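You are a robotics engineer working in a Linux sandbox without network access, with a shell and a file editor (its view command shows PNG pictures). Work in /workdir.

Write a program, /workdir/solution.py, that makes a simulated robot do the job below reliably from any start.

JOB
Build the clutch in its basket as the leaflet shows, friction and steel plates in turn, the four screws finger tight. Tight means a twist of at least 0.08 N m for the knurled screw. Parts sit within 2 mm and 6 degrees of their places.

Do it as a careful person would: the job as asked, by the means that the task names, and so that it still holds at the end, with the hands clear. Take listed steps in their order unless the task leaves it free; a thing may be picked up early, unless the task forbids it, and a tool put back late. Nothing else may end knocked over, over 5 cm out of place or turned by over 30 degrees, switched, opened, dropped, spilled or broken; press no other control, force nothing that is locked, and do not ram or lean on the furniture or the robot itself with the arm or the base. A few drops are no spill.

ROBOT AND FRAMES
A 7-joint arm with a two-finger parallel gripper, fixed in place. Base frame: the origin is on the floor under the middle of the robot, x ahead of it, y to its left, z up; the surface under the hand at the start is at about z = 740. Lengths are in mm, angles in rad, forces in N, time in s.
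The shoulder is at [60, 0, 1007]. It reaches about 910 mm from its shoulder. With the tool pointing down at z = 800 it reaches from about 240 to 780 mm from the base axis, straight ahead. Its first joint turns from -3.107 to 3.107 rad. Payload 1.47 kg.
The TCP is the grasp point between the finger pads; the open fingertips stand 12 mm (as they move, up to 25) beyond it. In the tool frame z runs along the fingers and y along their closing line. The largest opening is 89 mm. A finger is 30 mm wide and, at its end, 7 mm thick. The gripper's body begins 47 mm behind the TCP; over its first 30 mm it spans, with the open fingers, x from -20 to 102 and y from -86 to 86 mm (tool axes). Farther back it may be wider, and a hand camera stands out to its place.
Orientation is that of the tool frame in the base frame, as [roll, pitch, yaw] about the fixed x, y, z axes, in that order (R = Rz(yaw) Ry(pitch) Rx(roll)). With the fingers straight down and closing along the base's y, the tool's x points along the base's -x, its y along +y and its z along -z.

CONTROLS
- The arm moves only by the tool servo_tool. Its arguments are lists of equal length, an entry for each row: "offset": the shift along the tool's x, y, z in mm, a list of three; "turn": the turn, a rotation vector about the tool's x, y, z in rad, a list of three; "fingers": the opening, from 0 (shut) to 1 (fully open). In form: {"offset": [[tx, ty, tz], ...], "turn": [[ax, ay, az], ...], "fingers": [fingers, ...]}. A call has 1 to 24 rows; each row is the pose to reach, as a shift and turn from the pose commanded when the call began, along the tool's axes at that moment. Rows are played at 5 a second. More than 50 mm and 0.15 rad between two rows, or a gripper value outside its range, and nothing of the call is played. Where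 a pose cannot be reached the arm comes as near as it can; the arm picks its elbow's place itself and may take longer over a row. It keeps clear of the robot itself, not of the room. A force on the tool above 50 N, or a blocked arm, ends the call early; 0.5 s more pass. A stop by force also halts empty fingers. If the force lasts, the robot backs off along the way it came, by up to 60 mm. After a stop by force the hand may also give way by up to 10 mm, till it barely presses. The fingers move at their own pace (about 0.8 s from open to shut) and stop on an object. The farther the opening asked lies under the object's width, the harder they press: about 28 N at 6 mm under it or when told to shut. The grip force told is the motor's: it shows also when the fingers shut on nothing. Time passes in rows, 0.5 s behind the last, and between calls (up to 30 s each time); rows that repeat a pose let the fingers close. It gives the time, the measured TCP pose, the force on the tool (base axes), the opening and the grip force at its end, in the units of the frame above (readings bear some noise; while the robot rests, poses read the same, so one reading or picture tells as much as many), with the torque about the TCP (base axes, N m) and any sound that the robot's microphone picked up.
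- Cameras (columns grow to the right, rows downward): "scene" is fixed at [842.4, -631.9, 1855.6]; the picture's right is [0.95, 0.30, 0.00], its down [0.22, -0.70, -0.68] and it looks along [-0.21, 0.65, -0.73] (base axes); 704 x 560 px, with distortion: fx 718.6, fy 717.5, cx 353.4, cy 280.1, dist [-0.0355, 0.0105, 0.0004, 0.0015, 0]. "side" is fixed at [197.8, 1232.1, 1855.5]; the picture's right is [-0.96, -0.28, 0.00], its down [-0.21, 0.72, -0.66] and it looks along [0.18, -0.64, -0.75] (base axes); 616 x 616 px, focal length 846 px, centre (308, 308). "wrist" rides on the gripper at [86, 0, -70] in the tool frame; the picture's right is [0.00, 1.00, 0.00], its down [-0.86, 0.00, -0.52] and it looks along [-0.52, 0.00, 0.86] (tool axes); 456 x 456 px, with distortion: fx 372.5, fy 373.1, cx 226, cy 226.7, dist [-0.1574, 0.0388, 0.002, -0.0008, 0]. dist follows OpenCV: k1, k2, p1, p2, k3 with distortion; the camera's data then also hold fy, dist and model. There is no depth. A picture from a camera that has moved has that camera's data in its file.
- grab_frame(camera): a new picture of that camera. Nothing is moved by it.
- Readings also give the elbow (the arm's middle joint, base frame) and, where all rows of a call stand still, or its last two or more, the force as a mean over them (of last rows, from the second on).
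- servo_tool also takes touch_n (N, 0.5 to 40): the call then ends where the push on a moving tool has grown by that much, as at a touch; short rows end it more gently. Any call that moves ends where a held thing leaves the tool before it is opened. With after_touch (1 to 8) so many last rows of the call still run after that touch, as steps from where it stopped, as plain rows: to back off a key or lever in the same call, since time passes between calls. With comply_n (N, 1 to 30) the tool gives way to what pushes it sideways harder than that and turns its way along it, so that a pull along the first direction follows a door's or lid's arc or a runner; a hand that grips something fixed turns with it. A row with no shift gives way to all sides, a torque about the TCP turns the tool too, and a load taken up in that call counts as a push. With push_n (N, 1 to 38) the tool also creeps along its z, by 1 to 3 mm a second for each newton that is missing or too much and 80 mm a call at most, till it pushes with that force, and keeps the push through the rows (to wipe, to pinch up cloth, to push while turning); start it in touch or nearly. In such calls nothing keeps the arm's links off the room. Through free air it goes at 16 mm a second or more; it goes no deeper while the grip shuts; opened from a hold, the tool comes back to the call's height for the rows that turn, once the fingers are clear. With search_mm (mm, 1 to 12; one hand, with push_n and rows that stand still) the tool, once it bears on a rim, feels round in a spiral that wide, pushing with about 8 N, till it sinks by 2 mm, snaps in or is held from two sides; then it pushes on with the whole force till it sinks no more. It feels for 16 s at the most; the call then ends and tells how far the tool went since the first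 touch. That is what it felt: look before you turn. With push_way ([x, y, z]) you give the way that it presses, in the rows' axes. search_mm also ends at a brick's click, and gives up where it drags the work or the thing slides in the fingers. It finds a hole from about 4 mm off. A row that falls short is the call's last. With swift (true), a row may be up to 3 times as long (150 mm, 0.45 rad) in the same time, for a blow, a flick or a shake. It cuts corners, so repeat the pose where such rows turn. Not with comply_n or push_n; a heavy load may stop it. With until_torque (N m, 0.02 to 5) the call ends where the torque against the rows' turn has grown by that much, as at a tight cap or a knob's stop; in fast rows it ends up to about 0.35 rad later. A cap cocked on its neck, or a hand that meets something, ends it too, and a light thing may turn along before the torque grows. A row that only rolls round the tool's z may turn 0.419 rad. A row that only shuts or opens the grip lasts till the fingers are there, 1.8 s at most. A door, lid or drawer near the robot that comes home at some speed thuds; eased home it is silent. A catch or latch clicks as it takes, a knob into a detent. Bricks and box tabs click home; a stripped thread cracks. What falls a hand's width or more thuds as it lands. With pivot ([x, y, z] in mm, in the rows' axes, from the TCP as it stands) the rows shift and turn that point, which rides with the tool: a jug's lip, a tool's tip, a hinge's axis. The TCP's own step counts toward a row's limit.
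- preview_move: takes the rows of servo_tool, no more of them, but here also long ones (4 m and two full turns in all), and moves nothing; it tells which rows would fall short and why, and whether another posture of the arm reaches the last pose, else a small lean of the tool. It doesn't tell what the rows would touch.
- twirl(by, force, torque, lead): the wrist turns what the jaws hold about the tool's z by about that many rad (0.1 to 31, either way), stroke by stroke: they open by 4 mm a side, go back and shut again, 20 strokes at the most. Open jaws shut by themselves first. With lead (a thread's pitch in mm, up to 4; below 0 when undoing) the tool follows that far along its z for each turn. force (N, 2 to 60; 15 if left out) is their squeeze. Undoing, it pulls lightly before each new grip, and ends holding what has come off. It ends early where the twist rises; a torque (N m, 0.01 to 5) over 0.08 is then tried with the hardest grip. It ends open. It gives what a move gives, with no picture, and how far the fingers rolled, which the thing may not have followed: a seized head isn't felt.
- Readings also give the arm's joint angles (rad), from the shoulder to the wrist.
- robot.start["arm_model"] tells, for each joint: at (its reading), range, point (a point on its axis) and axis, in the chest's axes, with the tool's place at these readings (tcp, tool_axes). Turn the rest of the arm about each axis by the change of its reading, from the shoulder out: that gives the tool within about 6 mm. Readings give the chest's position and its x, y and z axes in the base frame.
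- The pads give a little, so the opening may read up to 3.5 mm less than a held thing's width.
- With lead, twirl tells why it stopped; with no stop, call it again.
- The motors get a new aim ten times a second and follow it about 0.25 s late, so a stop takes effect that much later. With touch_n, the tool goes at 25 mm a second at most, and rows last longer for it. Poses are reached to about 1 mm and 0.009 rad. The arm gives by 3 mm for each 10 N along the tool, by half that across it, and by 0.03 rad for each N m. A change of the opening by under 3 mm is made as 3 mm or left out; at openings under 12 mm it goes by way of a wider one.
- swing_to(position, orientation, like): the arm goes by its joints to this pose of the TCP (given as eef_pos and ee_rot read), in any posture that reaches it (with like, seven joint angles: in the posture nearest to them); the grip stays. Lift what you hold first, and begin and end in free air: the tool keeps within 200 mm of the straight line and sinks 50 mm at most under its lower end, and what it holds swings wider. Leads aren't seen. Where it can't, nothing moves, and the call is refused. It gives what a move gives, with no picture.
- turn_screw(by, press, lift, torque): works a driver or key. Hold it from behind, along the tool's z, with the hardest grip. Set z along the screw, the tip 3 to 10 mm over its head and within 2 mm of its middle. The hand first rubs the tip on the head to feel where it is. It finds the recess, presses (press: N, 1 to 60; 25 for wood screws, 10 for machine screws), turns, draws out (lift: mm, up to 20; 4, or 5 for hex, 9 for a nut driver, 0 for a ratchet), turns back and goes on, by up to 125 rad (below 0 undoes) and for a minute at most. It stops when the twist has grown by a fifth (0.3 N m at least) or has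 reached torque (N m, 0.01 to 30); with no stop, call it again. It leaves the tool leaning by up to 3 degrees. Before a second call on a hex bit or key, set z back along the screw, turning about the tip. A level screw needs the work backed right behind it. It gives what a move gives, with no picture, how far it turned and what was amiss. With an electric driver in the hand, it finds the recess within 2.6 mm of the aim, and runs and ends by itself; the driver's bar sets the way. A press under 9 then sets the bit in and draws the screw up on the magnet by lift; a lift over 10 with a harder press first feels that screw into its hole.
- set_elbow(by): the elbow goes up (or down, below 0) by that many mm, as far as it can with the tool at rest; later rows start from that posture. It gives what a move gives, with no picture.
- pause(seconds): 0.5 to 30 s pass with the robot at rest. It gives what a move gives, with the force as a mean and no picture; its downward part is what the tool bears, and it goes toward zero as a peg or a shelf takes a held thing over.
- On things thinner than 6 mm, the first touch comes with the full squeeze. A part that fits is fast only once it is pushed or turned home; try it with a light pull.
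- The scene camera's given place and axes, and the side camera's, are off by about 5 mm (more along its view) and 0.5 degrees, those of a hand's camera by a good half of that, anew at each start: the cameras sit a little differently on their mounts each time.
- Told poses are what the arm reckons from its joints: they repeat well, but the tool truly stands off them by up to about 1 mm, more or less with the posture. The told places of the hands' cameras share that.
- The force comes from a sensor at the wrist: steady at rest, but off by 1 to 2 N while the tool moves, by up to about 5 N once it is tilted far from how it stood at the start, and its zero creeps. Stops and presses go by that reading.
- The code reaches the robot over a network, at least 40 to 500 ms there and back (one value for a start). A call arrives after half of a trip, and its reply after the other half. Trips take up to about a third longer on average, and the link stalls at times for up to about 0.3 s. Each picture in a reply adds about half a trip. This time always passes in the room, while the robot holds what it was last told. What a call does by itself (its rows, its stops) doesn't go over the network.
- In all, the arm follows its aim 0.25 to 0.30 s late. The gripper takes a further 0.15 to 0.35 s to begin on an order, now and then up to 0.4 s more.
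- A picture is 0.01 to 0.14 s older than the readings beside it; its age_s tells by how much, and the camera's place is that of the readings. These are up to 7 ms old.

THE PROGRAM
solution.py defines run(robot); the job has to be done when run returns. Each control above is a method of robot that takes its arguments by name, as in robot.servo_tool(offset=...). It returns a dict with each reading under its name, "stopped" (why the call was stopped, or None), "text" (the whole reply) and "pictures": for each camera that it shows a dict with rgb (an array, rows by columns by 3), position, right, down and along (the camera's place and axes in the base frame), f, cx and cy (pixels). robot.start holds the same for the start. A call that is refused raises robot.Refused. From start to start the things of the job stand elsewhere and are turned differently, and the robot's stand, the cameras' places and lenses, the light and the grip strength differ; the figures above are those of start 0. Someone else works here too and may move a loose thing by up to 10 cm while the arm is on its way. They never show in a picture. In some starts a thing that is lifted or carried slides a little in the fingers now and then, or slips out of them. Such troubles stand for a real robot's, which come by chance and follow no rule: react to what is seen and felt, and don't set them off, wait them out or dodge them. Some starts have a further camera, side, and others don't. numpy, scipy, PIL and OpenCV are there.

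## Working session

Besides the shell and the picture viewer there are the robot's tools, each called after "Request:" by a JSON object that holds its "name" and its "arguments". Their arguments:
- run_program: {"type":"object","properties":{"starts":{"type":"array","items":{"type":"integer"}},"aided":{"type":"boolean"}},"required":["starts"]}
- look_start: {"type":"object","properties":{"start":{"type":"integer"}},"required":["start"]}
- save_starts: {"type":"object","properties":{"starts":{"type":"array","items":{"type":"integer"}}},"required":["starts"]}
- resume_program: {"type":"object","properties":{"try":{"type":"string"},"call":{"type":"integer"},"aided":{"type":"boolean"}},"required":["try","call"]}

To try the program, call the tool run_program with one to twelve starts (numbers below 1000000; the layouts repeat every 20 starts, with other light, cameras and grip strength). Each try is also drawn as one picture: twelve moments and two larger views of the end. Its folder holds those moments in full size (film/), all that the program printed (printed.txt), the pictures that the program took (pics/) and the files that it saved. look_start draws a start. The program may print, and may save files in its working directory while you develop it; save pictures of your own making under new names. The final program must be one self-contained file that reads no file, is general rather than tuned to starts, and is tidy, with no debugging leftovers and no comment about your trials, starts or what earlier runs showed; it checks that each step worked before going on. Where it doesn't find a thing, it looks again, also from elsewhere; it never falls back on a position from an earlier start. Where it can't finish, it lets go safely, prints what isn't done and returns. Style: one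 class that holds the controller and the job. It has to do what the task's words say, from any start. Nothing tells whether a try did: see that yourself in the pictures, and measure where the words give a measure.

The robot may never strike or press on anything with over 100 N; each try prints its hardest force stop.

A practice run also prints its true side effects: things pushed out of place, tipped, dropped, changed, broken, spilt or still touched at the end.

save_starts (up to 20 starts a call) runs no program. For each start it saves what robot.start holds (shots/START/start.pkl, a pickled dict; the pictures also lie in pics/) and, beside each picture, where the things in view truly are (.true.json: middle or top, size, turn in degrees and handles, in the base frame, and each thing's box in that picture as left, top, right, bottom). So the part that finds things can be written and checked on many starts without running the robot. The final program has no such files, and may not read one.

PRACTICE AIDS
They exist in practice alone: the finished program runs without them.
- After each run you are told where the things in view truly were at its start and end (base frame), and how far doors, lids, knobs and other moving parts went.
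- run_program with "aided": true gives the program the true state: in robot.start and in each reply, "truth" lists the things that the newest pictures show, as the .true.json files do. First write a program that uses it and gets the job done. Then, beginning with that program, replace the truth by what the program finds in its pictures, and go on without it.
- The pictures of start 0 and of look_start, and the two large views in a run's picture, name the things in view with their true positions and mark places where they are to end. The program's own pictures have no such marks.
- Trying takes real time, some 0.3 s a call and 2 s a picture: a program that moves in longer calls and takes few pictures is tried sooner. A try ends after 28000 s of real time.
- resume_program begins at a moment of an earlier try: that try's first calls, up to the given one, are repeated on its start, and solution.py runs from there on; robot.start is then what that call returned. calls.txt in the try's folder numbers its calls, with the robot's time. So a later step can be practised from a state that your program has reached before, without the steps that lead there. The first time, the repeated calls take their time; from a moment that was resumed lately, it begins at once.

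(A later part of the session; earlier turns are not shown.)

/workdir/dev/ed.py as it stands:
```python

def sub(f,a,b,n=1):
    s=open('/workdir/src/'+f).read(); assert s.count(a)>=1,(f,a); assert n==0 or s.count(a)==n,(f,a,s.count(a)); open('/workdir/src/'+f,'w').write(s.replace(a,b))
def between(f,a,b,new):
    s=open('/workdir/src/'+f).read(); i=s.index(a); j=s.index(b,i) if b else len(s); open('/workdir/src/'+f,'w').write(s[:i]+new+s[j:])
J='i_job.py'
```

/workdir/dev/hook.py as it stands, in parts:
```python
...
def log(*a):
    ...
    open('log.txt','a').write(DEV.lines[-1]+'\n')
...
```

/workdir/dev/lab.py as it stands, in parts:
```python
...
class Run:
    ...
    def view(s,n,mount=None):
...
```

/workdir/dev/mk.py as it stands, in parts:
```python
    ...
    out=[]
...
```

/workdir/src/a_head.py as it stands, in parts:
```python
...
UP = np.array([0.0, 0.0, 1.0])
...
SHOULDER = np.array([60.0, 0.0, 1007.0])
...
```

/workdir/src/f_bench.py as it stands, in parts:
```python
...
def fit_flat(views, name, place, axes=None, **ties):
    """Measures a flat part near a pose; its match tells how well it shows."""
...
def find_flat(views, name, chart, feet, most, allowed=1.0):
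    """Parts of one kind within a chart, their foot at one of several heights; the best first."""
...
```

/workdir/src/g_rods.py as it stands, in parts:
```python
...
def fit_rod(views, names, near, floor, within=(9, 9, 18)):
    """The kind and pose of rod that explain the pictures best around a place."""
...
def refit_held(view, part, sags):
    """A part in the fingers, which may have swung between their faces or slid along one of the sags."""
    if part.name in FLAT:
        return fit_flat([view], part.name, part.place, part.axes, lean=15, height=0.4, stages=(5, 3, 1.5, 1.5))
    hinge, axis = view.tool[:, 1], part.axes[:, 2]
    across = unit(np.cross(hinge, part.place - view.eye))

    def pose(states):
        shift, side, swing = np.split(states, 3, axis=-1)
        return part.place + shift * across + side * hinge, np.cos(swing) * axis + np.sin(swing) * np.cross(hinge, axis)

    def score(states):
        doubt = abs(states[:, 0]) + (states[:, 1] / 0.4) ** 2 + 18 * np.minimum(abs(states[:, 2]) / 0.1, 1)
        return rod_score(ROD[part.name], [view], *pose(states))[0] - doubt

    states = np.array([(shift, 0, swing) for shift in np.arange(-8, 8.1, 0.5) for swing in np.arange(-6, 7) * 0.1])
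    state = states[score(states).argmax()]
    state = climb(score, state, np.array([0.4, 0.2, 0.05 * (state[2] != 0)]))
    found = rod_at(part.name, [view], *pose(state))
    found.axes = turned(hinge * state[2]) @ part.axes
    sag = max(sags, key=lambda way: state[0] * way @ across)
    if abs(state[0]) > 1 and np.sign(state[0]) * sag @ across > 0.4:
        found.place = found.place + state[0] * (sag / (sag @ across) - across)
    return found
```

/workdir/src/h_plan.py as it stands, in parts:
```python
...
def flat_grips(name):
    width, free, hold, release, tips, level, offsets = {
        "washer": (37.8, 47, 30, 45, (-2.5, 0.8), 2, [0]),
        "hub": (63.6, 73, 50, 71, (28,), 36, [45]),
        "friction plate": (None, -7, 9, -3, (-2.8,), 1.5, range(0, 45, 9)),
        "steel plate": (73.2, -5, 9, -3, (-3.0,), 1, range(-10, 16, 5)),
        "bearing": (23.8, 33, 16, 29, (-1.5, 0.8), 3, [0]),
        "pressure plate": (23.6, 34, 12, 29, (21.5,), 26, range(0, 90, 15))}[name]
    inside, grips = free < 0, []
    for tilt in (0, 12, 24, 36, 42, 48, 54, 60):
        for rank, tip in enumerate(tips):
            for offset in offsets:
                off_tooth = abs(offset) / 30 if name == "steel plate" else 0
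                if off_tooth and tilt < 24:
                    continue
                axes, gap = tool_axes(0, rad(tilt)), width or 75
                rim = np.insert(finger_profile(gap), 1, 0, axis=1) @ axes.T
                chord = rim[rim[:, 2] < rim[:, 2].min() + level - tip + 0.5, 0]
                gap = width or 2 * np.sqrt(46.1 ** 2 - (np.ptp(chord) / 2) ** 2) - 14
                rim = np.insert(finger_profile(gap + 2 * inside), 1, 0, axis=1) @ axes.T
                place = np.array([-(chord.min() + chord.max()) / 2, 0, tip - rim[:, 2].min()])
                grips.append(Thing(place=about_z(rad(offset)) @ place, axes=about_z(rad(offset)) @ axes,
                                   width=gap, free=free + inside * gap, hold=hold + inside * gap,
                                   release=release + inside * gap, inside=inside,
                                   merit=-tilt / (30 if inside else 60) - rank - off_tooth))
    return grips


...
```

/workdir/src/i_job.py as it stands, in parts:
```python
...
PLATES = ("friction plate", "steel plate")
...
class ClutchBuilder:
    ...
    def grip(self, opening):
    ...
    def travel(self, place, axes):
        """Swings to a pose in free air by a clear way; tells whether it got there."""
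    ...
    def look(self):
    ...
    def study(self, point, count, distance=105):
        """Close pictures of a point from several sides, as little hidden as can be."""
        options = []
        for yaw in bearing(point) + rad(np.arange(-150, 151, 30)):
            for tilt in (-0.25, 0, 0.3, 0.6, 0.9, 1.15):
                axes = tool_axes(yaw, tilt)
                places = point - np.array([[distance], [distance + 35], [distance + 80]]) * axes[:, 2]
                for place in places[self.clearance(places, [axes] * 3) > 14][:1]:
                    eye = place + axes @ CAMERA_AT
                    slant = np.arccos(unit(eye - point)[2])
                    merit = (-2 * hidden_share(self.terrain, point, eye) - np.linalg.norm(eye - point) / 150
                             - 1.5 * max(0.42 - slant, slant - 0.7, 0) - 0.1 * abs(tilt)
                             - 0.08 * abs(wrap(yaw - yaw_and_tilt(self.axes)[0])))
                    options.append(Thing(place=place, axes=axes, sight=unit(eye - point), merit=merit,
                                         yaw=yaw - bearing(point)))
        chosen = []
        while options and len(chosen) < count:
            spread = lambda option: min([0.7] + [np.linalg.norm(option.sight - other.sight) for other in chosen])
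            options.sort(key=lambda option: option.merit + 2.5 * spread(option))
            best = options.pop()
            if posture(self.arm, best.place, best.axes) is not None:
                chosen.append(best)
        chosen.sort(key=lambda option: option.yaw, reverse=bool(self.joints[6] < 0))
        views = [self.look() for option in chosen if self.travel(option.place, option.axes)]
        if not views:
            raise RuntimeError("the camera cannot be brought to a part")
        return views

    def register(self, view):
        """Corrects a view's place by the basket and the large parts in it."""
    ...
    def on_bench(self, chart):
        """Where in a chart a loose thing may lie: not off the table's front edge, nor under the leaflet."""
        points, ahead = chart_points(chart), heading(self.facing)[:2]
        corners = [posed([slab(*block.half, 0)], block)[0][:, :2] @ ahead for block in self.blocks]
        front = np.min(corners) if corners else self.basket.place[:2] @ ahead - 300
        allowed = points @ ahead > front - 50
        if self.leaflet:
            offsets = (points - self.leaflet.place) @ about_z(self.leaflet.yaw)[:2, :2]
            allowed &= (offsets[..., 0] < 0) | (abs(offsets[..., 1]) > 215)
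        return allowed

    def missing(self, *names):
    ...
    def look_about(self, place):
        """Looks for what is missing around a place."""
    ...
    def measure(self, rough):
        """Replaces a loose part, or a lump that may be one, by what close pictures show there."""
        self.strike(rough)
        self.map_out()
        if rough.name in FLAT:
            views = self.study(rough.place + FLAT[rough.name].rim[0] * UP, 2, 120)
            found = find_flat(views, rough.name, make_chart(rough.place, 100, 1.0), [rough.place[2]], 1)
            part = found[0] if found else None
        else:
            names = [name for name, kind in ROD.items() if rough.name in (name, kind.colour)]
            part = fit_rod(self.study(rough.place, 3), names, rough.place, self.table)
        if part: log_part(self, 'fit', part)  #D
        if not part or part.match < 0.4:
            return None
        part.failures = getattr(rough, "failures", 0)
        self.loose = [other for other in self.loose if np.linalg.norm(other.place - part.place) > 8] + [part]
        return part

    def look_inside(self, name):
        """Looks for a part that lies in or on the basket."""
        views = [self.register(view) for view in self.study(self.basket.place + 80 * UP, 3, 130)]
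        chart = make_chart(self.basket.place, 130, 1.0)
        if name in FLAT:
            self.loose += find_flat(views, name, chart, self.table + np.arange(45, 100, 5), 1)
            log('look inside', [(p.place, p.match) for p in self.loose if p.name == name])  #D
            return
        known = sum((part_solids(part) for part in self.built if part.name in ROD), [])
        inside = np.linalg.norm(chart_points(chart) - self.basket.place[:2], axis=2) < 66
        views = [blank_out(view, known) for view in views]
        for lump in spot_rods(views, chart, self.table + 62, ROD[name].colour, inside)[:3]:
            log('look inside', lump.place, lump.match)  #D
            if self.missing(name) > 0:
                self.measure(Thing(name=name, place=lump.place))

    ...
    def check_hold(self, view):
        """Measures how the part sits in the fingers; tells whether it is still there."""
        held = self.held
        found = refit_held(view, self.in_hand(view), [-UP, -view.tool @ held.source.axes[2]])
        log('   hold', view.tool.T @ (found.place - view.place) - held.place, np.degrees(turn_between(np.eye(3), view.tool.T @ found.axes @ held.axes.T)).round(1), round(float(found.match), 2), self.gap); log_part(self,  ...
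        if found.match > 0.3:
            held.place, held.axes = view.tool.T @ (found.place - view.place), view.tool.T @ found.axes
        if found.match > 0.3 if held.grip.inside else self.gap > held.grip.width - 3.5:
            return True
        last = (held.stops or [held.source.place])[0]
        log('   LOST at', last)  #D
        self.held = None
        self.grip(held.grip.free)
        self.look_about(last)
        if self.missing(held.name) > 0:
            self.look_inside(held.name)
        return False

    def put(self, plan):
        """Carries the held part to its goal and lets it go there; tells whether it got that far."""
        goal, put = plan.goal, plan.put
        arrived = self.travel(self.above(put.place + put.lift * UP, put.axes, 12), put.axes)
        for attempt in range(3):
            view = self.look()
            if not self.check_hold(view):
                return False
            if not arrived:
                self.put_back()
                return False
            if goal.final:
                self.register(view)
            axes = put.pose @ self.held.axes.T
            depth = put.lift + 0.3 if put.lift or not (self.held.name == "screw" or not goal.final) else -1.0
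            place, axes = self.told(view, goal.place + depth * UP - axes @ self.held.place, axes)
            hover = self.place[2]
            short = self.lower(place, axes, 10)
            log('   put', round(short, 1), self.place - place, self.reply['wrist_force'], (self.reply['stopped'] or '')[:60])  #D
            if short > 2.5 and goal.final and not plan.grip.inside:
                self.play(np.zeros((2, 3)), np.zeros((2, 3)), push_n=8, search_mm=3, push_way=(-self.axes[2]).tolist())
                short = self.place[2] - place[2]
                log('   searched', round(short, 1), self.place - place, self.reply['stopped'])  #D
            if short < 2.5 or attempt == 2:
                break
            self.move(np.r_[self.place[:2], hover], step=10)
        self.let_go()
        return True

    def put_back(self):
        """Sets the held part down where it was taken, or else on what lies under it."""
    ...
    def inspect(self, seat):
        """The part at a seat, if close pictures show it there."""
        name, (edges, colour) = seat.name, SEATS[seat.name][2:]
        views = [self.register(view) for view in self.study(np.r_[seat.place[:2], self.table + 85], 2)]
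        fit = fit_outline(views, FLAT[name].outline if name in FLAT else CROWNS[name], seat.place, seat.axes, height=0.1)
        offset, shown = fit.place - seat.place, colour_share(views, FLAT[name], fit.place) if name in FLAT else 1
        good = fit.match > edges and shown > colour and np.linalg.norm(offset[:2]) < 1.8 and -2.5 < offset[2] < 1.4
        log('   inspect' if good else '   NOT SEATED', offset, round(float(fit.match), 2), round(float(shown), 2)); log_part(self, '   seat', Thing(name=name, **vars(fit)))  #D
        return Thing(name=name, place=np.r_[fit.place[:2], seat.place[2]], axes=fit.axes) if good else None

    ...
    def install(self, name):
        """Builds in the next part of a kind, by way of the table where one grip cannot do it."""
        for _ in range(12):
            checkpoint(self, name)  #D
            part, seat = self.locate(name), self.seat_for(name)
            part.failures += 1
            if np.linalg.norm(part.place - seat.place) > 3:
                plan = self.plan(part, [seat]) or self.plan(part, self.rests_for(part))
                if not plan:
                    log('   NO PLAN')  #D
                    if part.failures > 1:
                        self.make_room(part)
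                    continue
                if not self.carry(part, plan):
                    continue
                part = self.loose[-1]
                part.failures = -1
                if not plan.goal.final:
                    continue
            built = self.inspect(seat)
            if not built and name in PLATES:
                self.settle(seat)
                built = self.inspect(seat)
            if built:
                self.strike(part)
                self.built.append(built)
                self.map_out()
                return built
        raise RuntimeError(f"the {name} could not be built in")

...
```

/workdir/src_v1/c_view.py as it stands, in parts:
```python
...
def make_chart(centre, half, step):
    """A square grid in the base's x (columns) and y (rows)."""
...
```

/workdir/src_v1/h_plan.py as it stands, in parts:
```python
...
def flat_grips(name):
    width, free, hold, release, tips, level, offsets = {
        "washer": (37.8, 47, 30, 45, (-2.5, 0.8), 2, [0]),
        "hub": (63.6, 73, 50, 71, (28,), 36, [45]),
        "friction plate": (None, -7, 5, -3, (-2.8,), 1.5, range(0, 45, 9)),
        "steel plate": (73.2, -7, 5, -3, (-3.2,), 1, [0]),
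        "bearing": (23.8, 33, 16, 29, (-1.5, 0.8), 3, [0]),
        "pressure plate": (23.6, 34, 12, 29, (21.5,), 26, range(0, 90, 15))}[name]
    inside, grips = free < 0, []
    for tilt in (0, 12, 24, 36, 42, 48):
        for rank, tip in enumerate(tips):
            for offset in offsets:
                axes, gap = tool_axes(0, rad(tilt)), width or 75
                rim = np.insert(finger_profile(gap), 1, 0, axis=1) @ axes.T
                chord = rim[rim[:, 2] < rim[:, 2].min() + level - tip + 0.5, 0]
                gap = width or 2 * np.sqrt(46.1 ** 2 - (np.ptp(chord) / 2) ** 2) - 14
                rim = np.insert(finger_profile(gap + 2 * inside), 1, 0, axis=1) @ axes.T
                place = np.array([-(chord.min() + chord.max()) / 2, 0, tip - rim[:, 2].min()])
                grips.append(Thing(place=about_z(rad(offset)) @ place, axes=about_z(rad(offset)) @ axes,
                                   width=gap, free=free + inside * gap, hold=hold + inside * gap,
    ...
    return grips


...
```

View /workdir/v/o.png

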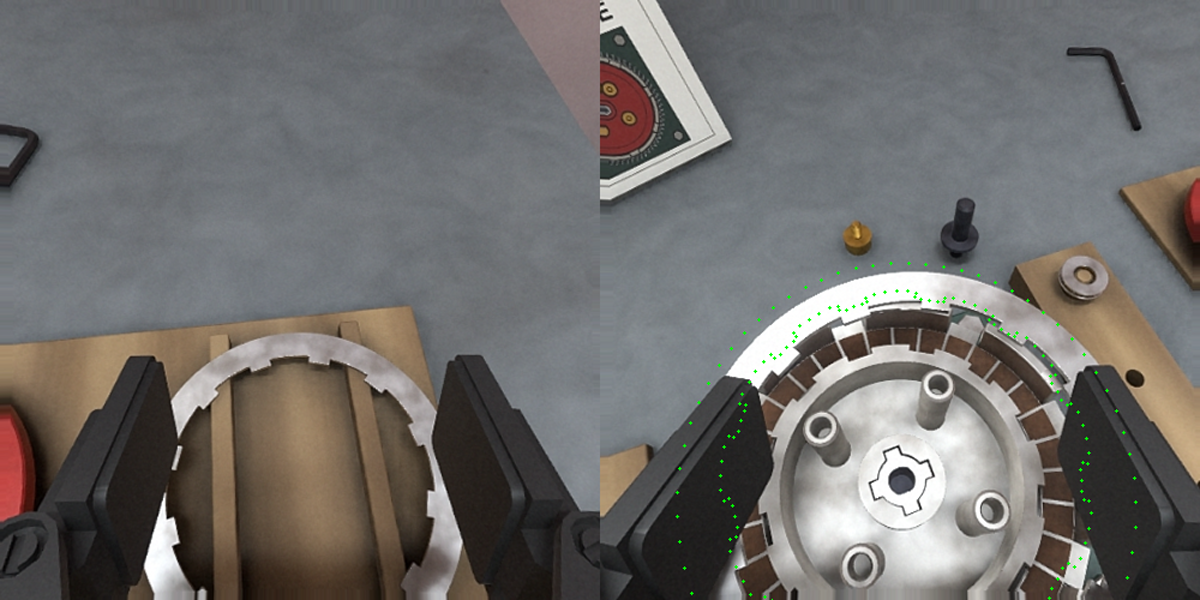

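```bash
cd /workdir; python3 - <<'EOF'
exec(open('dev/ed.py').read())
sub('h_plan.py','(73.2, -5, 9, -3,','(73.2, -5, 5, -3,')
sub('h_plan.py','(None, -7, 9, -3,','(None, -7, 5, -3,')
sub('h_plan.py','hold=hold + inside * gap,','hold=hold + inside * gap + 7 * off_tooth,')
sub('g_rods.py','''        return fit_flat([view], part.name, part.place, part.axes, lean=15, height=0.4, stages=(5, 3, 1.5, 1.5))
''','''        fits = [fit_flat([view], part.name, part.place + view.tool @ [x, 0, z], part.axes,
                         lean=15, height=0.4, stages=(5, 3, 1.5, 1.5)) for x in (0, -3, 3) for z in (0, -3, 3, -6, 6)]
        return max(fits, key=lambda fit: fit.match - 0.01 * np.linalg.norm(fit.place - part.place))
''')
between(J,'        if found.match > 0.3:\n','    def put(self','''        if found.match > 0.35:
            held.place, held.axes = view.tool.T @ (found.place - view.place), view.tool.T @ found.axes
        return found.match > 0.42 if held.grip.inside else self.gap > held.grip.width - 3.5

    def recover(self):
        """Looks for a part that has left the fingers, first where the arm noticed it."""
        held = self.held
        last = (held.stops or [held.source.place])[0]
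        log('   LOST at', last)  #D
        if held.grip.inside:
            self.put_back()
            self.loose.pop()
        self.held = None
        self.grip(held.grip.free)
        self.look_about(last)
        if self.missing(held.name) > 0:
            self.look_inside(held.name)

''')
sub(J,'''            if not self.check_hold(view):
                return False
''','''            if not self.check_hold(view):
                self.recover()
                return False
''')
sub(J,'''            if np.linalg.norm(part.place - seat.place) > 3:
''','''            if np.linalg.norm((part.place - seat.place) * ([0.3, 0.3, 0] if name in PLATES else 1)) > 3:
''')
EOF
python3 dev/mk.py from=026_start20:562 stop=8
```

```text
1858 lines
```

Request:
{"name": "resume_program", "arguments": {"try": "026_start20", "call": 562, "aided": true}}

```text
start 20: the program ran to its end; ended at 1066 s after 43 calls; force stops 0; side effects: none; picture: runs/027_start20/film.png
truly, at the start (base frame, mm): thrust washer middle [503.0, 457.0, 758.0], turned -45.0 degrees; clutch hub middle [473.0, 243.0, 761.0], turned -142.0 degrees; friction plate middle [184.0, 523.0, 757.0], turned -25.0 degrees; steel plate middle [694.0, 108.0, 757.0], turned -46.0 degrees; friction plate middle [283.0, 416.0, 757.0], turned -21.0 degrees; steel plate middle [795.0, 2.0, 757.0], turned -39.0 degrees; friction plate middle [299.0, 629.0, 757.0], turned -17.0 degrees; steel plate middle [908.0, 110.0, 757.0], turned -32.0 degrees; friction plate middle [397.0, 521.0, 757.0], turned -13.0 degrees; push pin middle [726.0, 386.0, 763.0], turned -107.0 degrees; thrust bearing middle [719.0, 317.0, 769.0], turned -45.0 degrees; pressure plate middle [807.0, 216.0, 761.0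], turned -41.0 degrees; clutch spring middle [449.0, 345.0, 755.0], turned 54.0 degrees; clutch spring middle [562.0, 434.0, 765.0], turned 96.0 degrees; clutch spring middle [520.0, 292.0, 751.0], turned 139.0 degrees; clutch spring middle [360.0, 268.0, 755.0], turned 86.0 degrees
truly, at the end (base frame, mm): clutch hub middle [587.0, 361.0, 809.0], turned -135.0 degrees; friction plate middle [587.0, 361.0, 793.0], turned -135.0 degrees; friction plate middle [587.0, 361.0, 798.0], turned -90.0 degrees; friction plate middle [299.0, 629.0, 757.0], turned -17.0 degrees; steel plate middle [587.0, 361.0, 806.0], turned -45.0 degrees; friction plate middle [587.0, 361.0, 803.0], turned -90.0 degrees; push pin middle [726.0, 386.0, 763.0], turned -107.0 degrees; thrust bearing middle [719.0, 317.0, 769.0], turned -45.0 degrees; pressure plate middle [807.0, 216.0, 761.0], turned -41.0 degrees; clutch spring middle [449.0, 345.0, 755.0], turned 54.0 degrees; clutch spring middle [562.0, 434.0, 765.0], turned 96.0 degrees; clutch spring middle [523.0, 297.0, 748.0], turned 134.0 degrees; clutch spring middle [360.0, 268.0, 755.0], turned 86.0 degrees; knurled screw middle [366.0, 210.0, 751.0], turned -98.0 degrees; knurled screw middle [542.0, 81.0, 751.0], turned 71.0 degrees; knurled screw middle [510.0, 380.0, 758.0], turned -163.0 degrees
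Not finished: dev stop. Not built in: friction plate, pin, bearing, pressure plate, spring, spring, spring, spring, screw, screw, screw, screw. Screws not tight: 4.
calls 605 clock 1065.9 real 138 built 8 surveys 1
```

```bash
cd /workdir; cat runs/027_start20/log.txt | cut -c1-170 | head -30
```

```text
 562 == steel plate 7 clock 0 real 67
 568 fit steel plate [587.9 360.8 811.7] [-0.  0.  1.] 0.75 | true-est [-0.9  1.2  1.3] tilt 1
 574    reg [ 0.   -0.37 -0.59] -0.06 0.69
 574    reg [-0.37 -0.57  0.21] -0.05 0.71
 574    NOT SEATED [-0.26 -0.2   1.75] 0.26 1.0
 574    seat steel plate [587.6 360.2 806.8] [ 0. -0.  1.] 0.26 | true-est [ 0.4  0.8 -5.8] tilt 0
 579    reg [ 0.24 -0.23 -0.28] -0.11 0.67
 591    reg [-0.25  0.1  -0.49] 0.01 0.66
 604    reg [ 0.05  0.27 -0.65] -0.01 0.74
 604    reg [-0.4   0.05 -0.5 ] 0.03 0.74
 604    inspect [ 0.23 -0.32 -0.07] 0.5 1.0
 604    seat steel plate [588.1 360.1 805. ] [ 0. -0.  1.] 0.5 | true-est [-1.1  0.9  1. ] tilt 0
 604 == friction plate 8 clock 1063 real 136
```

```bash
cd /workdir; python3 - <<'EOF'
exec(open('dev/ed.py').read())
sub(J,'''        views = [self.look() for option in chosen if self.travel(option.place, option.axes)]
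        if not views:
            raise RuntimeError("the camera cannot be brought to a part")
        return views
''','''        return [self.look() for option in chosen if self.travel(option.place, option.axes)]

    def study_basket(self, point, count, distance=105):
        views = [self.register(view) for view in self.study(np.r_[point[:2], self.table + 85], count, distance)]
        if not views:
            raise RuntimeError("the camera cannot be brought over the basket")
        return views
''')
sub(J,'views = [self.register(view) for view in self.study(self.basket.place + 80 * UP, 3, 130)]','views = self.study_basket(self.basket.place, 3, 130)')
sub(J,'views = [self.register(view) for view in self.study(np.r_[seat.place[:2], self.table + 85], 2)]','views = self.study_basket(seat.place, 2)')
sub(J,'''            found = find_flat(views, rough.name, make_chart(rough.place, 100, 1.0), [rough.place[2]], 1)
            part = found[0] if found else None
''','''            found = views and find_flat(views, rough.name, make_chart(rough.place, 100, 1.0), [rough.place[2]], 1)
            part = found and found[0]
''')
sub(J,'''            part = fit_rod(self.study(rough.place, 3), names, rough.place, self.table)
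''','''            views = self.study(rough.place, 3)
            part = views and fit_rod(views, names, rough.place, self.table)
''')
sub(J,'''        allowed = points @ ahead > front - 50
''','''        allowed = (points @ ahead > front - 50) & (np.linalg.norm(points - SHOULDER[:2], axis=2) < 920)
''')
EOF
python3 dev/mk.py
```

```text
1862 lines
```

Request:
{"name": "run_program", "arguments": {"starts": [40,43,44,26,27,28], "aided": true}}

```text
start 40: the program ran to its end; ended at 2634 s after 1642 calls; force stops 0; side effects: none; picture: runs/028_start40/film.png
truly, at the start (base frame, mm): thrust washer middle [503.0, 457.0, 758.0], turned -45.0 degrees; clutch hub middle [473.0, 243.0, 761.0], turned -142.0 degrees; friction plate middle [184.0, 523.0, 757.0], turned -25.0 degrees; steel plate middle [694.0, 108.0, 757.0], turned -46.0 degrees; friction plate middle [283.0, 416.0, 757.0], turned -21.0 degrees; steel plate middle [795.0, 2.0, 757.0], turned -39.0 degrees; friction plate middle [299.0, 629.0, 757.0], turned -17.0 degrees; steel plate middle [908.0, 110.0, 757.0], turned -32.0 degrees; friction plate middle [397.0, 521.0, 757.0], turned -13.0 degrees; push pin middle [726.0, 386.0, 763.0], turned -107.0 degrees; thrust bearing middle [719.0, 317.0, 769.0], turned -45.0 degrees; pressure plate middle [807.0, 216.0, 761.0], turned -41.0 degrees; clutch spring middle [449.0, 345.0, 755.0], turned 54.0 degrees; clutch spring middle [562.0, 434.0, 765.0], turned 96.0 degrees; clutch spring middle [520.0, 292.0, 751.0], turned 139.0 degrees; clutch spring middle [360.0, 268.0, 755.0], turned 86.0 degrees
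truly, at the end (base frame, mm): thrust washer middle [587.0, 361.0, 786.0], turned 27.0 degrees; clutch hub middle [587.0, 360.0, 809.0], turned -134.0 degrees; friction plate middle [587.0, 360.0, 794.0], turned -135.0 degrees; steel plate middle [587.0, 360.0, 801.0], turned 45.0 degrees; friction plate middle [587.0, 360.0, 798.0], turned -90.0 degrees; steel plate middle [587.0, 360.0, 796.0], turned 45.0 degrees; friction plate middle [587.0, 361.0, 803.0], turned -90.0 degrees; steel plate middle [587.0, 360.0, 806.0], turned -45.0 degrees; friction plate middle [587.0, 361.0, 808.0], turned -90.0 degrees; push pin middle [587.0, 361.0, 812.0], turned -134.0 degrees; thrust bearing middle [588.0, 361.0, 810.0], turned -37.0 degrees; pressure plate middle [587.0, 360.0, 812.0], turned -43.0 degrees; clutch spring middle [614.0, 361.0, 814.0], turned 116.0 degrees; clutch spring middle [588.0, 334.0, 814.0], turned -159.0 degrees; clutch spring middle [587.0, 387.0, 814.0], turned 77.0 degrees; clutch spring middle [560.0, 360.0, 814.0], turned 41.0 degrees
Not finished: the screw could not be built in. Not built in: screw, screw. Screws not tight: 2.
calls 1642 clock 2633.9 real 3703 built 18 surveys 2

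start 43: the program ran to its end; ended at 3127 s after 1967 calls; force stops 0; side effects: none; picture: runs/028_start43/film.png
truly, at the start (base frame, mm): thrust washer middle [503.0, 458.0, 758.0], turned -45.0 degrees; clutch hub middle [463.0, 222.0, 761.0], turned -171.0 degrees; friction plate middle [196.0, 507.0, 757.0], turned -22.0 degrees; steel plate middle [666.0, 32.0, 757.0], turned -40.0 degrees; friction plate middle [301.0, 406.0, 757.0], turned -18.0 degrees; steel plate middle [777.0, -63.0, 757.0], turned -33.0 degrees; friction plate middle [305.0, 619.0, 757.0], turned -14.0 degrees; steel plate middle [878.0, 56.0, 757.0], turned -26.0 degrees; friction plate middle [410.0, 518.0, 757.0], turned -10.0 degrees; push pin middle [726.0, 415.0, 763.0], turned 92.0 degrees; thrust bearing middle [794.0, 373.0, 769.0], turned -46.0 degrees; pressure plate middle [767.0, 151.0, 761.0], turned -35.0 degrees; clutch spring middle [468.0, 328.0, 749.0], turned -87.0 degrees; clutch spring middle [664.0, 429.0, 755.0], turned -159.0 degrees; clutch spring middle [390.0, 312.0, 763.0], turned -12.0 degrees; clutch spring middle [512.0, 415.0, 753.0], turned -150.0 degrees
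truly, at the end (base frame, mm): thrust washer middle [586.0, 361.0, 786.0], turned 22.0 degrees; clutch hub middle [587.0, 361.0, 809.0], turned 135.0 degrees; friction plate middle [587.0, 361.0, 794.0], turned -134.0 degrees; steel plate middle [587.0, 361.0, 801.0], turned 46.0 degrees; friction plate middle [587.0, 361.0, 798.0], turned -89.0 degrees; steel plate middle [587.0, 361.0, 796.0], turned 46.0 degrees; friction plate middle [587.0, 361.0, 803.0], turned -89.0 degrees; steel plate middle [587.0, 361.0, 806.0], turned 46.0 degrees; friction plate middle [587.0, 361.0, 808.0], turned -89.0 degrees; push pin middle [587.0, 361.0, 812.0], turned 65.0 degrees; thrust bearing middle [586.0, 360.0, 810.0], turned -35.0 degrees; pressure plate middle [587.0, 361.0, 812.0], turned -43.0 degrees; clutch spring middle [614.0, 362.0, 814.0], turned -139.0 degrees; clutch spring middle [587.0, 388.0, 814.0], turned -81.0 degrees; clutch spring middle [588.0, 334.0, 814.0], turned 33.0 degrees; clutch spring middle [560.0, 360.0, 814.0], turned -22.0 degrees
Not finished: a screw could not be made tight. Not built in: nothing. Screws not tight: 1.
calls 1967 clock 3127.2 real 4710 built 20 surveys 1

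start 44: the program ran to its end; ended at 3212 s after 1796 calls; force stops 0; side effects: none; picture: runs/028_start44/film.png
truly, at the start (base frame, mm): thrust washer middle [467.0, 493.0, 758.0], turned -45.0 degrees; clutch hub middle [441.0, 284.0, 761.0], turned 46.0 degrees; friction plate middle [148.0, 545.0, 757.0], turned -22.0 degrees; steel plate middle [610.0, 122.0, 757.0], turned -44.0 degrees; friction plate middle [252.0, 443.0, 757.0], turned -18.0 degrees; steel plate middle [716.0, 21.0, 757.0], turned -37.0 degrees; friction plate middle [258.0, 656.0, 757.0], turned -14.0 degrees; steel plate middle [824.0, 134.0, 757.0], turned -30.0 degrees; friction plate middle [362.0, 554.0, 757.0], turned -10.0 degrees; push pin middle [793.0, 386.0, 763.0], turned 154.0 degrees; thrust bearing middle [674.0, 349.0, 769.0], turned -46.0 degrees; pressure plate middle [718.0, 235.0, 761.0], turned -39.0 degrees; clutch spring middle [503.0, 81.0, 755.0], turned 81.0 degrees; clutch spring middle [449.0, 418.0, 755.0], turned -61.0 degrees; clutch spring middle [381.0, 377.0, 763.0], turned 152.0 degrees; clutch spring middle [681.0, 431.0, 755.0], turned -62.0 degrees
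truly, at the end (base frame, mm): thrust washer middle [552.0, 396.0, 786.0], turned -128.0 degrees; clutch hub middle [552.0, 396.0, 809.0], turned 45.0 degrees; friction plate middle [552.0, 396.0, 798.0], turned -135.0 degrees; steel plate middle [552.0, 396.0, 801.0], turned 45.0 degrees; friction plate middle [552.0, 396.0, 794.0], turned -135.0 degrees; steel plate middle [552.0, 396.0, 796.0], turned 45.0 degrees; friction plate middle [552.0, 396.0, 808.0], turned -90.0 degrees; steel plate middle [552.0, 396.0, 806.0], turned 45.0 degrees; friction plate middle [552.0, 396.0, 803.0], turned -90.0 degrees; push pin middle [552.0, 396.0, 812.0], turned 127.0 degrees; thrust bearing middle [552.0, 396.0, 810.0], turned -37.0 degrees; pressure plate middle [552.0, 396.0, 812.0], turned -45.0 degrees; clutch spring middle [525.0, 395.0, 814.0], turned 66.0 degrees; clutch spring middle [551.0, 423.0, 814.0], turned -100.0 degrees; clutch spring middle [552.0, 369.0, 814.0], turned -167.0 degrees; clutch spring middle [579.0, 396.0, 814.0], turned -93.0 degrees
The clutch is built and its four screws are tight.
calls 1796 clock 3212.2 real 4476 built 20 surveys 1

start 26: the program ran to its end; ended at 2515 s after 1521 calls; force stops 0; side effects: none; picture: runs/028_start26/film.png
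truly, at the start (base frame, mm): thrust washer middle [364.0, 517.0, 758.0], turned -47.0 degrees; clutch hub middle [296.0, 280.0, 761.0], turned -27.0 degrees; friction plate middle [41.0, 588.0, 757.0], turned -17.0 degrees; steel plate middle [490.0, 148.0, 757.0], turned -49.0 degrees; friction plate middle [154.0, 496.0, 757.0], turned -13.0 degrees; steel plate middle [586.0, 38.0, 757.0], turned -42.0 degrees; friction plate middle [140.0, 709.0, 757.0], turned -9.0 degrees; steel plate middle [704.0, 140.0, 757.0], turned -35.0 degrees; friction plate middle [253.0, 617.0, 757.0], turned -5.0 degrees; push pin middle [706.0, 324.0, 763.0], turned 102.0 degrees; thrust bearing middle [547.0, 364.0, 769.0], turned -44.0 degrees; pressure plate middle [608.0, 251.0, 761.0], turned -44.0 degrees; clutch spring middle [352.0, 384.0, 755.0], turned 158.0 degrees; clutch spring middle [327.0, 462.0, 763.0], turned -79.0 degrees; clutch spring middle [194.0, 346.0, 763.0], turned -46.0 degrees; clutch spring middle [508.0, 525.0, 755.0], turned -100.0 degrees
truly, at the end (base frame, mm): thrust washer middle [446.0, 431.0, 786.0], turned -128.0 degrees; clutch hub middle [445.0, 431.0, 809.0], turned 47.0 degrees; friction plate middle [445.0, 431.0, 794.0], turned -90.0 degrees; steel plate middle [445.0, 431.0, 801.0], turned 46.0 degrees; friction plate middle [445.0, 431.0, 798.0], turned -90.0 degrees; steel plate middle [445.0, 431.0, 796.0], turned 46.0 degrees; friction plate middle [445.0, 431.0, 808.0], turned -90.0 degrees; steel plate middle [445.0, 431.0, 806.0], turned 46.0 degrees; friction plate middle [445.0, 431.0, 803.0], turned -90.0 degrees; push pin middle [445.0, 431.0, 812.0], turned 164.0 degrees; thrust bearing middle [446.0, 431.0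, 810.0], turned -63.0 degrees; pressure plate middle [445.0, 432.0, 812.0], turned -44.0 degrees; clutch spring middle [472.0, 432.0, 814.0], turned 102.0 degrees; clutch spring middle [446.0, 405.0, 814.0], turned -61.0 degrees; clutch spring middle [419.0, 431.0, 814.0], turned -136.0 degrees; clutch spring middle [444.0, 458.0, 814.0], turned -55.0 degrees
The clutch is built and its four screws are tight.
calls 1521 clock 2514.7 real 3808 built 20 surveys 2

start 27: the program ran to its end; ended at 2659 s after 1701 calls; force stops 0; side effects: none; picture: runs/028_start27/film.png
truly, at the start (base frame, mm): thrust washer middle [538.0, 351.0, 758.0], turned -45.0 degrees; clutch hub middle [485.0, 146.0, 761.0], turned -41.0 degrees; friction plate middle [232.0, 417.0, 757.0], turned -26.0 degrees; steel plate middle [672.0, -28.0, 757.0], turned -45.0 degrees; friction plate middle [329.0, 308.0, 757.0], turned -22.0 degrees; steel plate middle [776.0, -131.0, 757.0], turned -38.0 degrees; friction plate middle [348.0, 521.0, 757.0], turned -18.0 degrees; steel plate middle [886.0, -21.0, 757.0], turned -31.0 degrees; friction plate middle [446.0, 412.0, 757.0], turned -14.0 degrees; push pin middle [646.0, 156.0, 763.0], turned -69.0 degrees; thrust bearing middle [741.0, 192.0, 769.0], turned -45.0 degrees; pressure plate middle [783.0, 83.0, 761.0], turned -40.0 degrees; clutch spring middle [513.0, 243.0, 755.0], turned 144.0 degrees; clutch spring middle [439.0, 70.0, 755.0], turned 26.0 degrees; clutch spring middle [696.0, 279.0, 765.0], turned -29.0 degrees; clutch spring middle [390.0, 137.0, 749.0], turned -24.0 degrees
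truly, at the end (base frame, mm): thrust washer middle [622.0, 255.0, 786.0], turned 31.0 degrees; clutch hub middle [622.0, 255.0, 809.0], turned -44.0 degrees; friction plate middle [622.0, 255.0, 794.0], turned -135.0 degrees; steel plate middle [622.0, 255.0, 801.0], turned 45.0 degrees; friction plate middle [622.0, 255.0, 798.0], turned -135.0 degrees; steel plate middle [622.0, 255.0, 796.0], turned 45.0 degrees; friction plate middle [622.0, 255.0, 808.0], turned -135.0 degrees; steel plate middle [622.0, 255.0, 806.0], turned 45.0 degrees; friction plate middle [622.0, 255.0, 803.0], turned -90.0 degrees; push pin middle [622.0, 254.0, 812.0], turned -51.0 degrees; thrust bearing middle [622.0, 254.0, 810.0], turned -6.0 degrees; pressure plate middle [622.0, 255.0, 812.0], turned -44.0 degrees; clutch spring middle [623.0, 228.0, 814.0], turned -155.0 degrees; clutch spring middle [622.0, 282.0, 814.0], turned 103.0 degrees; clutch spring middle [595.0, 255.0, 814.0], turned 80.0 degrees; clutch spring middle [649.0, 256.0, 814.0], turned 178.0 degrees
The clutch is built and its four screws are tight.
calls 1701 clock 2658.7 real 3912 built 20 surveys 2

start 28: the program ran to its end; ended at 2695 s after 1650 calls; force stops 0; side effects: none; picture: runs/028_start28/film.png
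truly, at the start (base frame, mm): thrust washer middle [503.0, 458.0, 758.0], turned -45.0 degrees; clutch hub middle [462.0, 230.0, 761.0], turned -46.0 degrees; friction plate middle [179.0, 542.0, 757.0], turned -29.0 degrees; steel plate middle [688.0, 114.0, 757.0], turned -44.0 degrees; friction plate middle [270.0, 428.0, 757.0], turned -25.0 degrees; steel plate middle [793.0, 12.0, 757.0], turned -37.0 degrees; friction plate middle [300.0, 640.0, 757.0], turned -21.0 degrees; steel plate middle [902.0, 124.0, 757.0], turned -30.0 degrees; friction plate middle [392.0, 526.0, 757.0], turned -17.0 degrees; push pin middle [634.0, 495.0, 763.0], turned -10.0 degrees; thrust bearing middle [706.0, 298.0, 769.0], turned -45.0 degrees; pressure plate middle [797.0, 226.0, 761.0], turned -39.0 degrees; clutch spring middle [321.0, 249.0, 755.0], turned 116.0 degrees; clutch spring middle [558.0, 462.0, 753.0], turned 42.0 degrees; clutch spring middle [422.0, 149.0, 755.0], turned 19.0 degrees; clutch spring middle [650.0, 439.0, 748.0], turned -45.0 degrees
truly, at the end (base frame, mm): thrust washer middle [588.0, 361.0, 786.0], turned -158.0 degrees; clutch hub middle [587.0, 361.0, 809.0], turned -44.0 degrees; friction plate middle [587.0, 361.0, 794.0], turned -134.0 degrees; steel plate middle [587.0, 361.0, 801.0], turned 46.0 degrees; friction plate middle [587.0, 361.0, 798.0], turned -89.0 degrees; steel plate middle [587.0, 361.0, 796.0], turned 46.0 degrees; friction plate middle [587.0, 361.0, 803.0], turned -89.0 degrees; steel plate middle [587.0, 361.0, 806.0], turned -44.0 degrees; friction plate middle [587.0, 361.0, 808.0], turned -89.0 degrees; push pin middle [587.0, 360.0, 812.0], turned -49.0 degrees; pressure plate middle [586.0, 361.0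, 812.0], turned -43.0 degrees; clutch spring middle [585.0, 387.0, 814.0], turned 165.0 degrees; clutch spring middle [587.0, 334.0, 814.0], turned 31.0 degrees; clutch spring middle [613.0, 362.0, 814.0], turned 15.0 degrees; clutch spring middle [559.0, 360.0, 814.0], turned -101.0 degrees; knurled screw middle [587.0, 334.0, 829.0], turned 165.0 degrees
Not finished: the screw could not be built in. Not built in: screw. Screws not tight: 1.
calls 1650 clock 2694.9 real 4078 built 19 surveys 1
```

```bash
cd /workdir; cat > dev/odd.sh <<'EOF'
#!/bin/bash
# unusual events in a run
for d in "$@"; do echo "--- $d"; grep -E "NO |NOT |LOST|REFUSED|searched|look about|look inside|^ *[0-9]+ !|survey" /workdir/runs/$d/log.txt | grep -v "it sank and" | cut -c1-${W:-110} | tr -s ' ' | head -${N:-25}; done
EOF
chmod +x dev/odd.sh; N=14 dev/odd.sh 028_start44 028_start26 028_start27;  N=22 dev/odd.sh 028_start40 028_start43 028_start28
```

```text
--- 028_start44
 60 survey 10 4 namespace(place=array([486.57, 674.29]), yaw=1.046002449557479)
 864 REFUSED it found no way there; nothing moved [541.5 2.3 849.1] [-0.36 0.25 -0.01 2.47 1.79 1.09 -2.
 865 REFUSED it found no way there; nothing moved [541.5 2.3 849.1] [-0.36 0.25 -0.01 2.47 1.79 1.09 -2.
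 867 REFUSED it found no way there; nothing moved [491.8 1.9 899. ] [-0.39 -0.03 -0.04 2.65 1.69 1.1 -2.
 867 NO ROUTE [491.8 1.9 899. ] [464.17 292.28 785.18]
 902 REFUSED it found no way there; nothing moved [336. 218.7 800.1] [ 1.27 0.36 0.03 2.51 -1.24 1.31 2.
 903 REFUSED it found no way there; nothing moved [336. 218.7 800.1] [ 1.27 0.36 0.03 2.51 -1.24 1.31 2.
 905 REFUSED it found no way there; nothing moved [336.6 218.7 850.2] [ 1.26 0.18 0.04 2.56 -1.2 1.35 2.
 905 NO ROUTE [336.6 218.7 850.2] [441.03 310.32 785.18]
 941 ! servo_tool stopped in row 3: the held thing left the tool; the commanded pose is now the measured one
 946 LOST at [554.25 312.08 768.46]
 947 look about [554.25 312.08 768.46]
1104 ! servo_tool stopped in row 8: the held thing left the tool; the commanded pose is now the measured one
1131 ! servo_tool stopped in row 9: the torque grew by the amount asked; the commanded pose is now the measure
--- 028_start26
 62 survey 10 4 namespace(place=array([170.14, 861.6 ]), yaw=0.7529821506754113)
 181 REFUSED it found no way there; nothing moved [ 9.4 473.4 859. ] [ 1.66 0.16 0.02 2.17 -0.01 0.81 0.
 183 REFUSED it found no way there; nothing moved [ 9.6 473. 908.3] [ 1.65 0.09 0.03 2.11 -0.01 0.94 0.
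 185 REFUSED it found no way there; nothing moved [ 9.6 472.9 958.1] [ 1.64 0.03 0.04 2.03 -0.01 1.08 0.
 185 NO ROUTE [ 9.6 472.9 958.1] [-24.42 398.4 819.44]
 206 REFUSED it found no way there; nothing moved [-69.5 567.1 884.9] [ 1.77 0.45 0.02 1.69 -0.01 1. 2.
 208 REFUSED it found no way there; nothing moved [-69.6 566.9 935.3] [ 1.77 0.4 0.03 1.61 -0.01 1.13 2.
 210 REFUSED it found no way there; nothing moved [-69.6 567.3 985.5] [ 1.76 0.37 0.04 1.51 -0.01 1.26 2.
 210 NO ROUTE [-69.6 567.3 985.5] [-150.12 549.02 845.44]
 267 survey 18 4 namespace(place=array([170.14, 861.6 ]), yaw=0.7529821506754113)
1007 ! servo_tool stopped in row 15: the torque grew by the amount asked; the commanded pose is now the measur
1087 REFUSED it found no way there; nothing moved [291.1 299.4 793.1] [ 0.83 -0.01 0.08 2.71 0.3 0.3 2.
1089 REFUSED it found no way there; nothing moved [291.2 299.8 842.9] [ 0.81 -0.18 0.09 2.68 0.22 0.49 2.
1091 REFUSED it found no way there; nothing moved [291. 299.8 892.2] [ 0.84 -0.3 0.04 2.63 0.17 0.67 2.
--- 028_start27
 60 survey 10 4 namespace(place=array([668.2 , 515.45]), yaw=0.7139041114350629)
 205 REFUSED it found no way there; nothing moved [128.5 350.2 852.3] [ 1.28 -0.19 0.1 2.61 0.03 0.73 1.
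 207 REFUSED it found no way there; nothing moved [128.4 350.4 902.6] [ 1.37 -0.29 0.01 2.54 0. 0.9 1.
 209 REFUSED it found no way there; nothing moved [128.3 350.6 953. ] [ 1.36 -0.36 0.02 2.44 0.01 1.06 1.
 209 NO ROUTE [128.3 350.6 953. ] [ 50.82 323.33 812.52]
 260 survey 17 4 namespace(place=array([668.2 , 515.45]), yaw=0.7139041114350629)
1044 ! servo_tool stopped in row 16: the torque grew by the amount asked; the commanded pose is now the measur
1081 ! servo_tool stopped in row 16: the torque grew by the amount asked; the commanded pose is now the measur
1136 REFUSED it found no way there; nothing moved [852. 158.6 801.5] [ 0.33 1.12 -0.12 1.02 2.38 0.07 -2.
1138 REFUSED it found no way there; nothing moved [852.5 157.6 851.2] [ 0.27 1.03 0.01 1.06 2.17 -0.01 -2.
1139 REFUSED it found no way there; nothing moved [852.5 157.6 851.2] [ 0.27 1.03 0.01 1.06 2.17 -0.01 -2.
1139 NO ROUTE [852.5 157.6 851.2] [538.7 144.02 782.4 ]
1179 REFUSED it found no way there; nothing moved [ 619.8 -139.3 799.2] [-0.41 0.51 -0.04 2.24 2.29 0.95 
1181 REFUSED it found no way there; nothing moved [ 619.4 -139.2 849.6] [-0.44 0.36 0.01 2.28 2.24 0.87 
--- 028_start40
 62 survey 10 4 namespace(place=array([559.73, 655.12]), yaw=1.120211387386639)
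 241 survey 18 4 namespace(place=array([559.73, 655.12]), yaw=1.120211387386639)
 786 searched 10.1 [-1.23 2.25 10.1 ] None
 797 searched 10.3 [-0.83 1.84 10.27] None
 808 searched 9.6 [1.46 3.42 9.65] None
 820 NOT SEATED [-0.14 0.27 0.15] 0.28 1.0
 829 look about [616.79 364.03 835.63]
 895 look inside [627.52 339.77 825.01] 0.8916732668876648
 905 look inside [560.52 363.77 809.01] 0.3901011049747467
 905 look inside [587.52 382.77 817.01] 0.3638583719730377
1156 searched 1.1 [-0.7 2.21 1.05] None
1201 ! servo_tool stopped in row 16: the torque grew by the amount asked; the commanded pose is now the measur
1233 NO PLAN
1296 REFUSED it found no way there; nothing moved [466.8 254.7 845.8] [ 0.58 0.2 -0.02 2.17 0.01 0.77 -2.
1297 REFUSED it found no way there; nothing moved [466.8 254.7 845.8] [ 0.58 0.2 -0.02 2.17 0.01 0.77 -2.
1353 ! servo_tool stopped in row 15: the torque grew by the amount asked; the commanded pose is now the measur
1399 REFUSED it found no way there; nothing moved [529.6 68. 808.3] [-0.19 0.33 -0.02 2.52 2.04 1.08 -2.
1400 REFUSED it found no way there; nothing moved [529.6 68. 808.3] [-0.19 0.33 -0.02 2.52 2.04 1.08 -2.
1402 REFUSED it found no way there; nothing moved [480. 60.5 858. ] [-0.21 0.04 -0.04 2.72 1.94 1.06 -2.
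1402 NO ROUTE [480. 60.5 858. ] [502.26 254.15 785.22]
1441 REFUSED it found no way there; nothing moved [529.6 67.6 798.6] [-0.2 0.36 -0.01 2.52 2.05 1.09 -2.
1442 REFUSED it found no way there; nothing moved [529.6 67.6 798.6] [-0.2 0.36 -0.01 2.52 2.05 1.09 -2.
--- 028_start43
 58 survey 10 4 namespace(place=array([557.33, 624.67]), yaw=0.7247961566107092)
 855 NOT SEATED [-0.32 0.78 2.01] 0.84 1.0
 898 ! servo_tool stopped in row 16: the torque grew by the amount asked; the commanded pose is now the measur
 927 NOT SEATED [0.16 0.49 1.79] 0.92 1.0
 939 ! servo_tool stopped in row 4: the torque grew by the amount asked; the commanded pose is now the measure
 992 ! servo_tool stopped in row 2: the held thing left the tool; the commanded pose is now the measured one
 996 LOST at [572.22 128.97 776.25]
 997 look about [572.22 128.97 776.25]
1046 REFUSED it found no way there; nothing moved [557.5 134. 801.4] [ 0.49 0.39 0.04 2.44 -2.25 1.03 2.
1048 REFUSED it found no way there; nothing moved [557.7 133.7 851.4] [ 0.47 0.23 0.04 2.48 -2.2 0.94 2.
1049 REFUSED it found no way there; nothing moved [557.7 133.7 851.4] [ 0.47 0.23 0.04 2.48 -2.2 0.94 2.
1049 NO ROUTE [557.7 133.7 851.4] [479.59 277.1 782.99]
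1128 REFUSED it found no way there; nothing moved [493.3 262. 798.4] [ 0.51 0.36 0.04 2.1 -0.02 0.67 -0.
1129 REFUSED it found no way there; nothing moved [493.3 262. 798.4] [ 0.51 0.36 0.04 2.1 -0.02 0.67 -0.
1131 REFUSED it found no way there; nothing moved [449.9 235.6 848.7] [ 0.5 0.12 0.05 2.27 -0.01 0.74 -0.
1131 NO ROUTE [449.9 235.6 848.7] [564.93 394.15 863.77]
1167 REFUSED it found no way there; nothing moved [532.5 84.3 801.3] [-0.14 0.35 -0.01 2.52 2.1 1.08 -2.
1169 REFUSED it found no way there; nothing moved [532.5 85.1 851.2] [-0.13 0.17 -0.01 2.57 2.05 1. -2.
1171 REFUSED it found no way there; nothing moved [482.5 76.1 901.5] [-0.15 -0.14 -0.03 2.75 1.93 0.97 -2.
1171 NO ROUTE [482.5 76.1 901.5] [431.15 257.17 786.63]
1208 REFUSED it found no way there; nothing moved [557.9 133.2 801.1] [ 0.48 0.39 0.04 2.44 -2.26 1.02 2.
1210 REFUSED it found no way there; nothing moved [558. 132.9 851.2] [ 0.46 0.23 0.04 2.48 -2.2 0.94 2.
--- 028_start28
 60 survey 10 4 namespace(place=array([664.62, 606.66]), yaw=1.104993048503828)
 649 NO PLAN
 682 searched -1.9 [ 2.17 0.07 -1.91] None
 901 REFUSED it found no way there; nothing moved [507.8 281.5 879.1] [ 0.36 0.17 -0.01 2.45 2.21 0.85 -2.
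 903 REFUSED it found no way there; nothing moved [507.4 282.1 929.3] [ 0.37 0.03 0. 2.46 2.12 0.77 -2.
 997 ! servo_tool stopped in row 6: the torque grew by the amount asked; the commanded pose is now the measure
1027 ! servo_tool stopped in row 11: the torque grew by the amount asked; the commanded pose is now the measur
1110 REFUSED it found no way there; nothing moved [463.2 254.1 790.8] [ 0.83 0.29 -0.04 2.51 -2.16 0.81 2.
1112 REFUSED it found no way there; nothing moved [463.2 254.2 840.6] [ 0.82 0.12 -0.05 2.55 -2.07 0.74 2.
1114 REFUSED it found no way there; nothing moved [463.2 253.9 890.6] [ 0.8 -0.04 -0.05 2.57 -1.95 0.68 2.
1114 NO ROUTE [463.2 253.9 890.6] [576.9 403.62 873.18]
1141 NO PLAN
1167 REFUSED it found no way there; nothing moved [546.2 9.2 799.7] [ 0.42 0.43 -0.02 2.4 -1.82 1.11 2.
1169 REFUSED it found no way there; nothing moved [546.5 8.6 850.2] [ 0.41 0.26 -0.02 2.44 -1.77 1.09 2.
1171 REFUSED it found no way there; nothing moved [546.1 8.2 900.5] [ 0.41 0.11 -0.02 2.47 -1.71 1.06 2.
1171 NO ROUTE [546.1 8.2 900.5] [491.73 194.45 785.2 ]
1209 REFUSED it found no way there; nothing moved [463.4 253.7 791.2] [ 0.73 0.28 0.06 2.51 -2.15 0.83 2.
1211 REFUSED it found no way there; nothing moved [421.2 226.6 841. ] [ 0.73 -0.01 0.08 2.71 -2.04 0.78 2.
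1213 REFUSED it found no way there; nothing moved [420.8 226.1 890.8] [ 0.72 -0.2 0.07 2.73 -1.9 0.69 2.
1213 NO ROUTE [420.8 226.1 890.8] [570.36 396.97 873.18]
1250 ! servo_tool stopped in row 2: the held thing left the tool; the commanded pose is now the measured one
1254 LOST at [559.21 -3.43 775.32]
```

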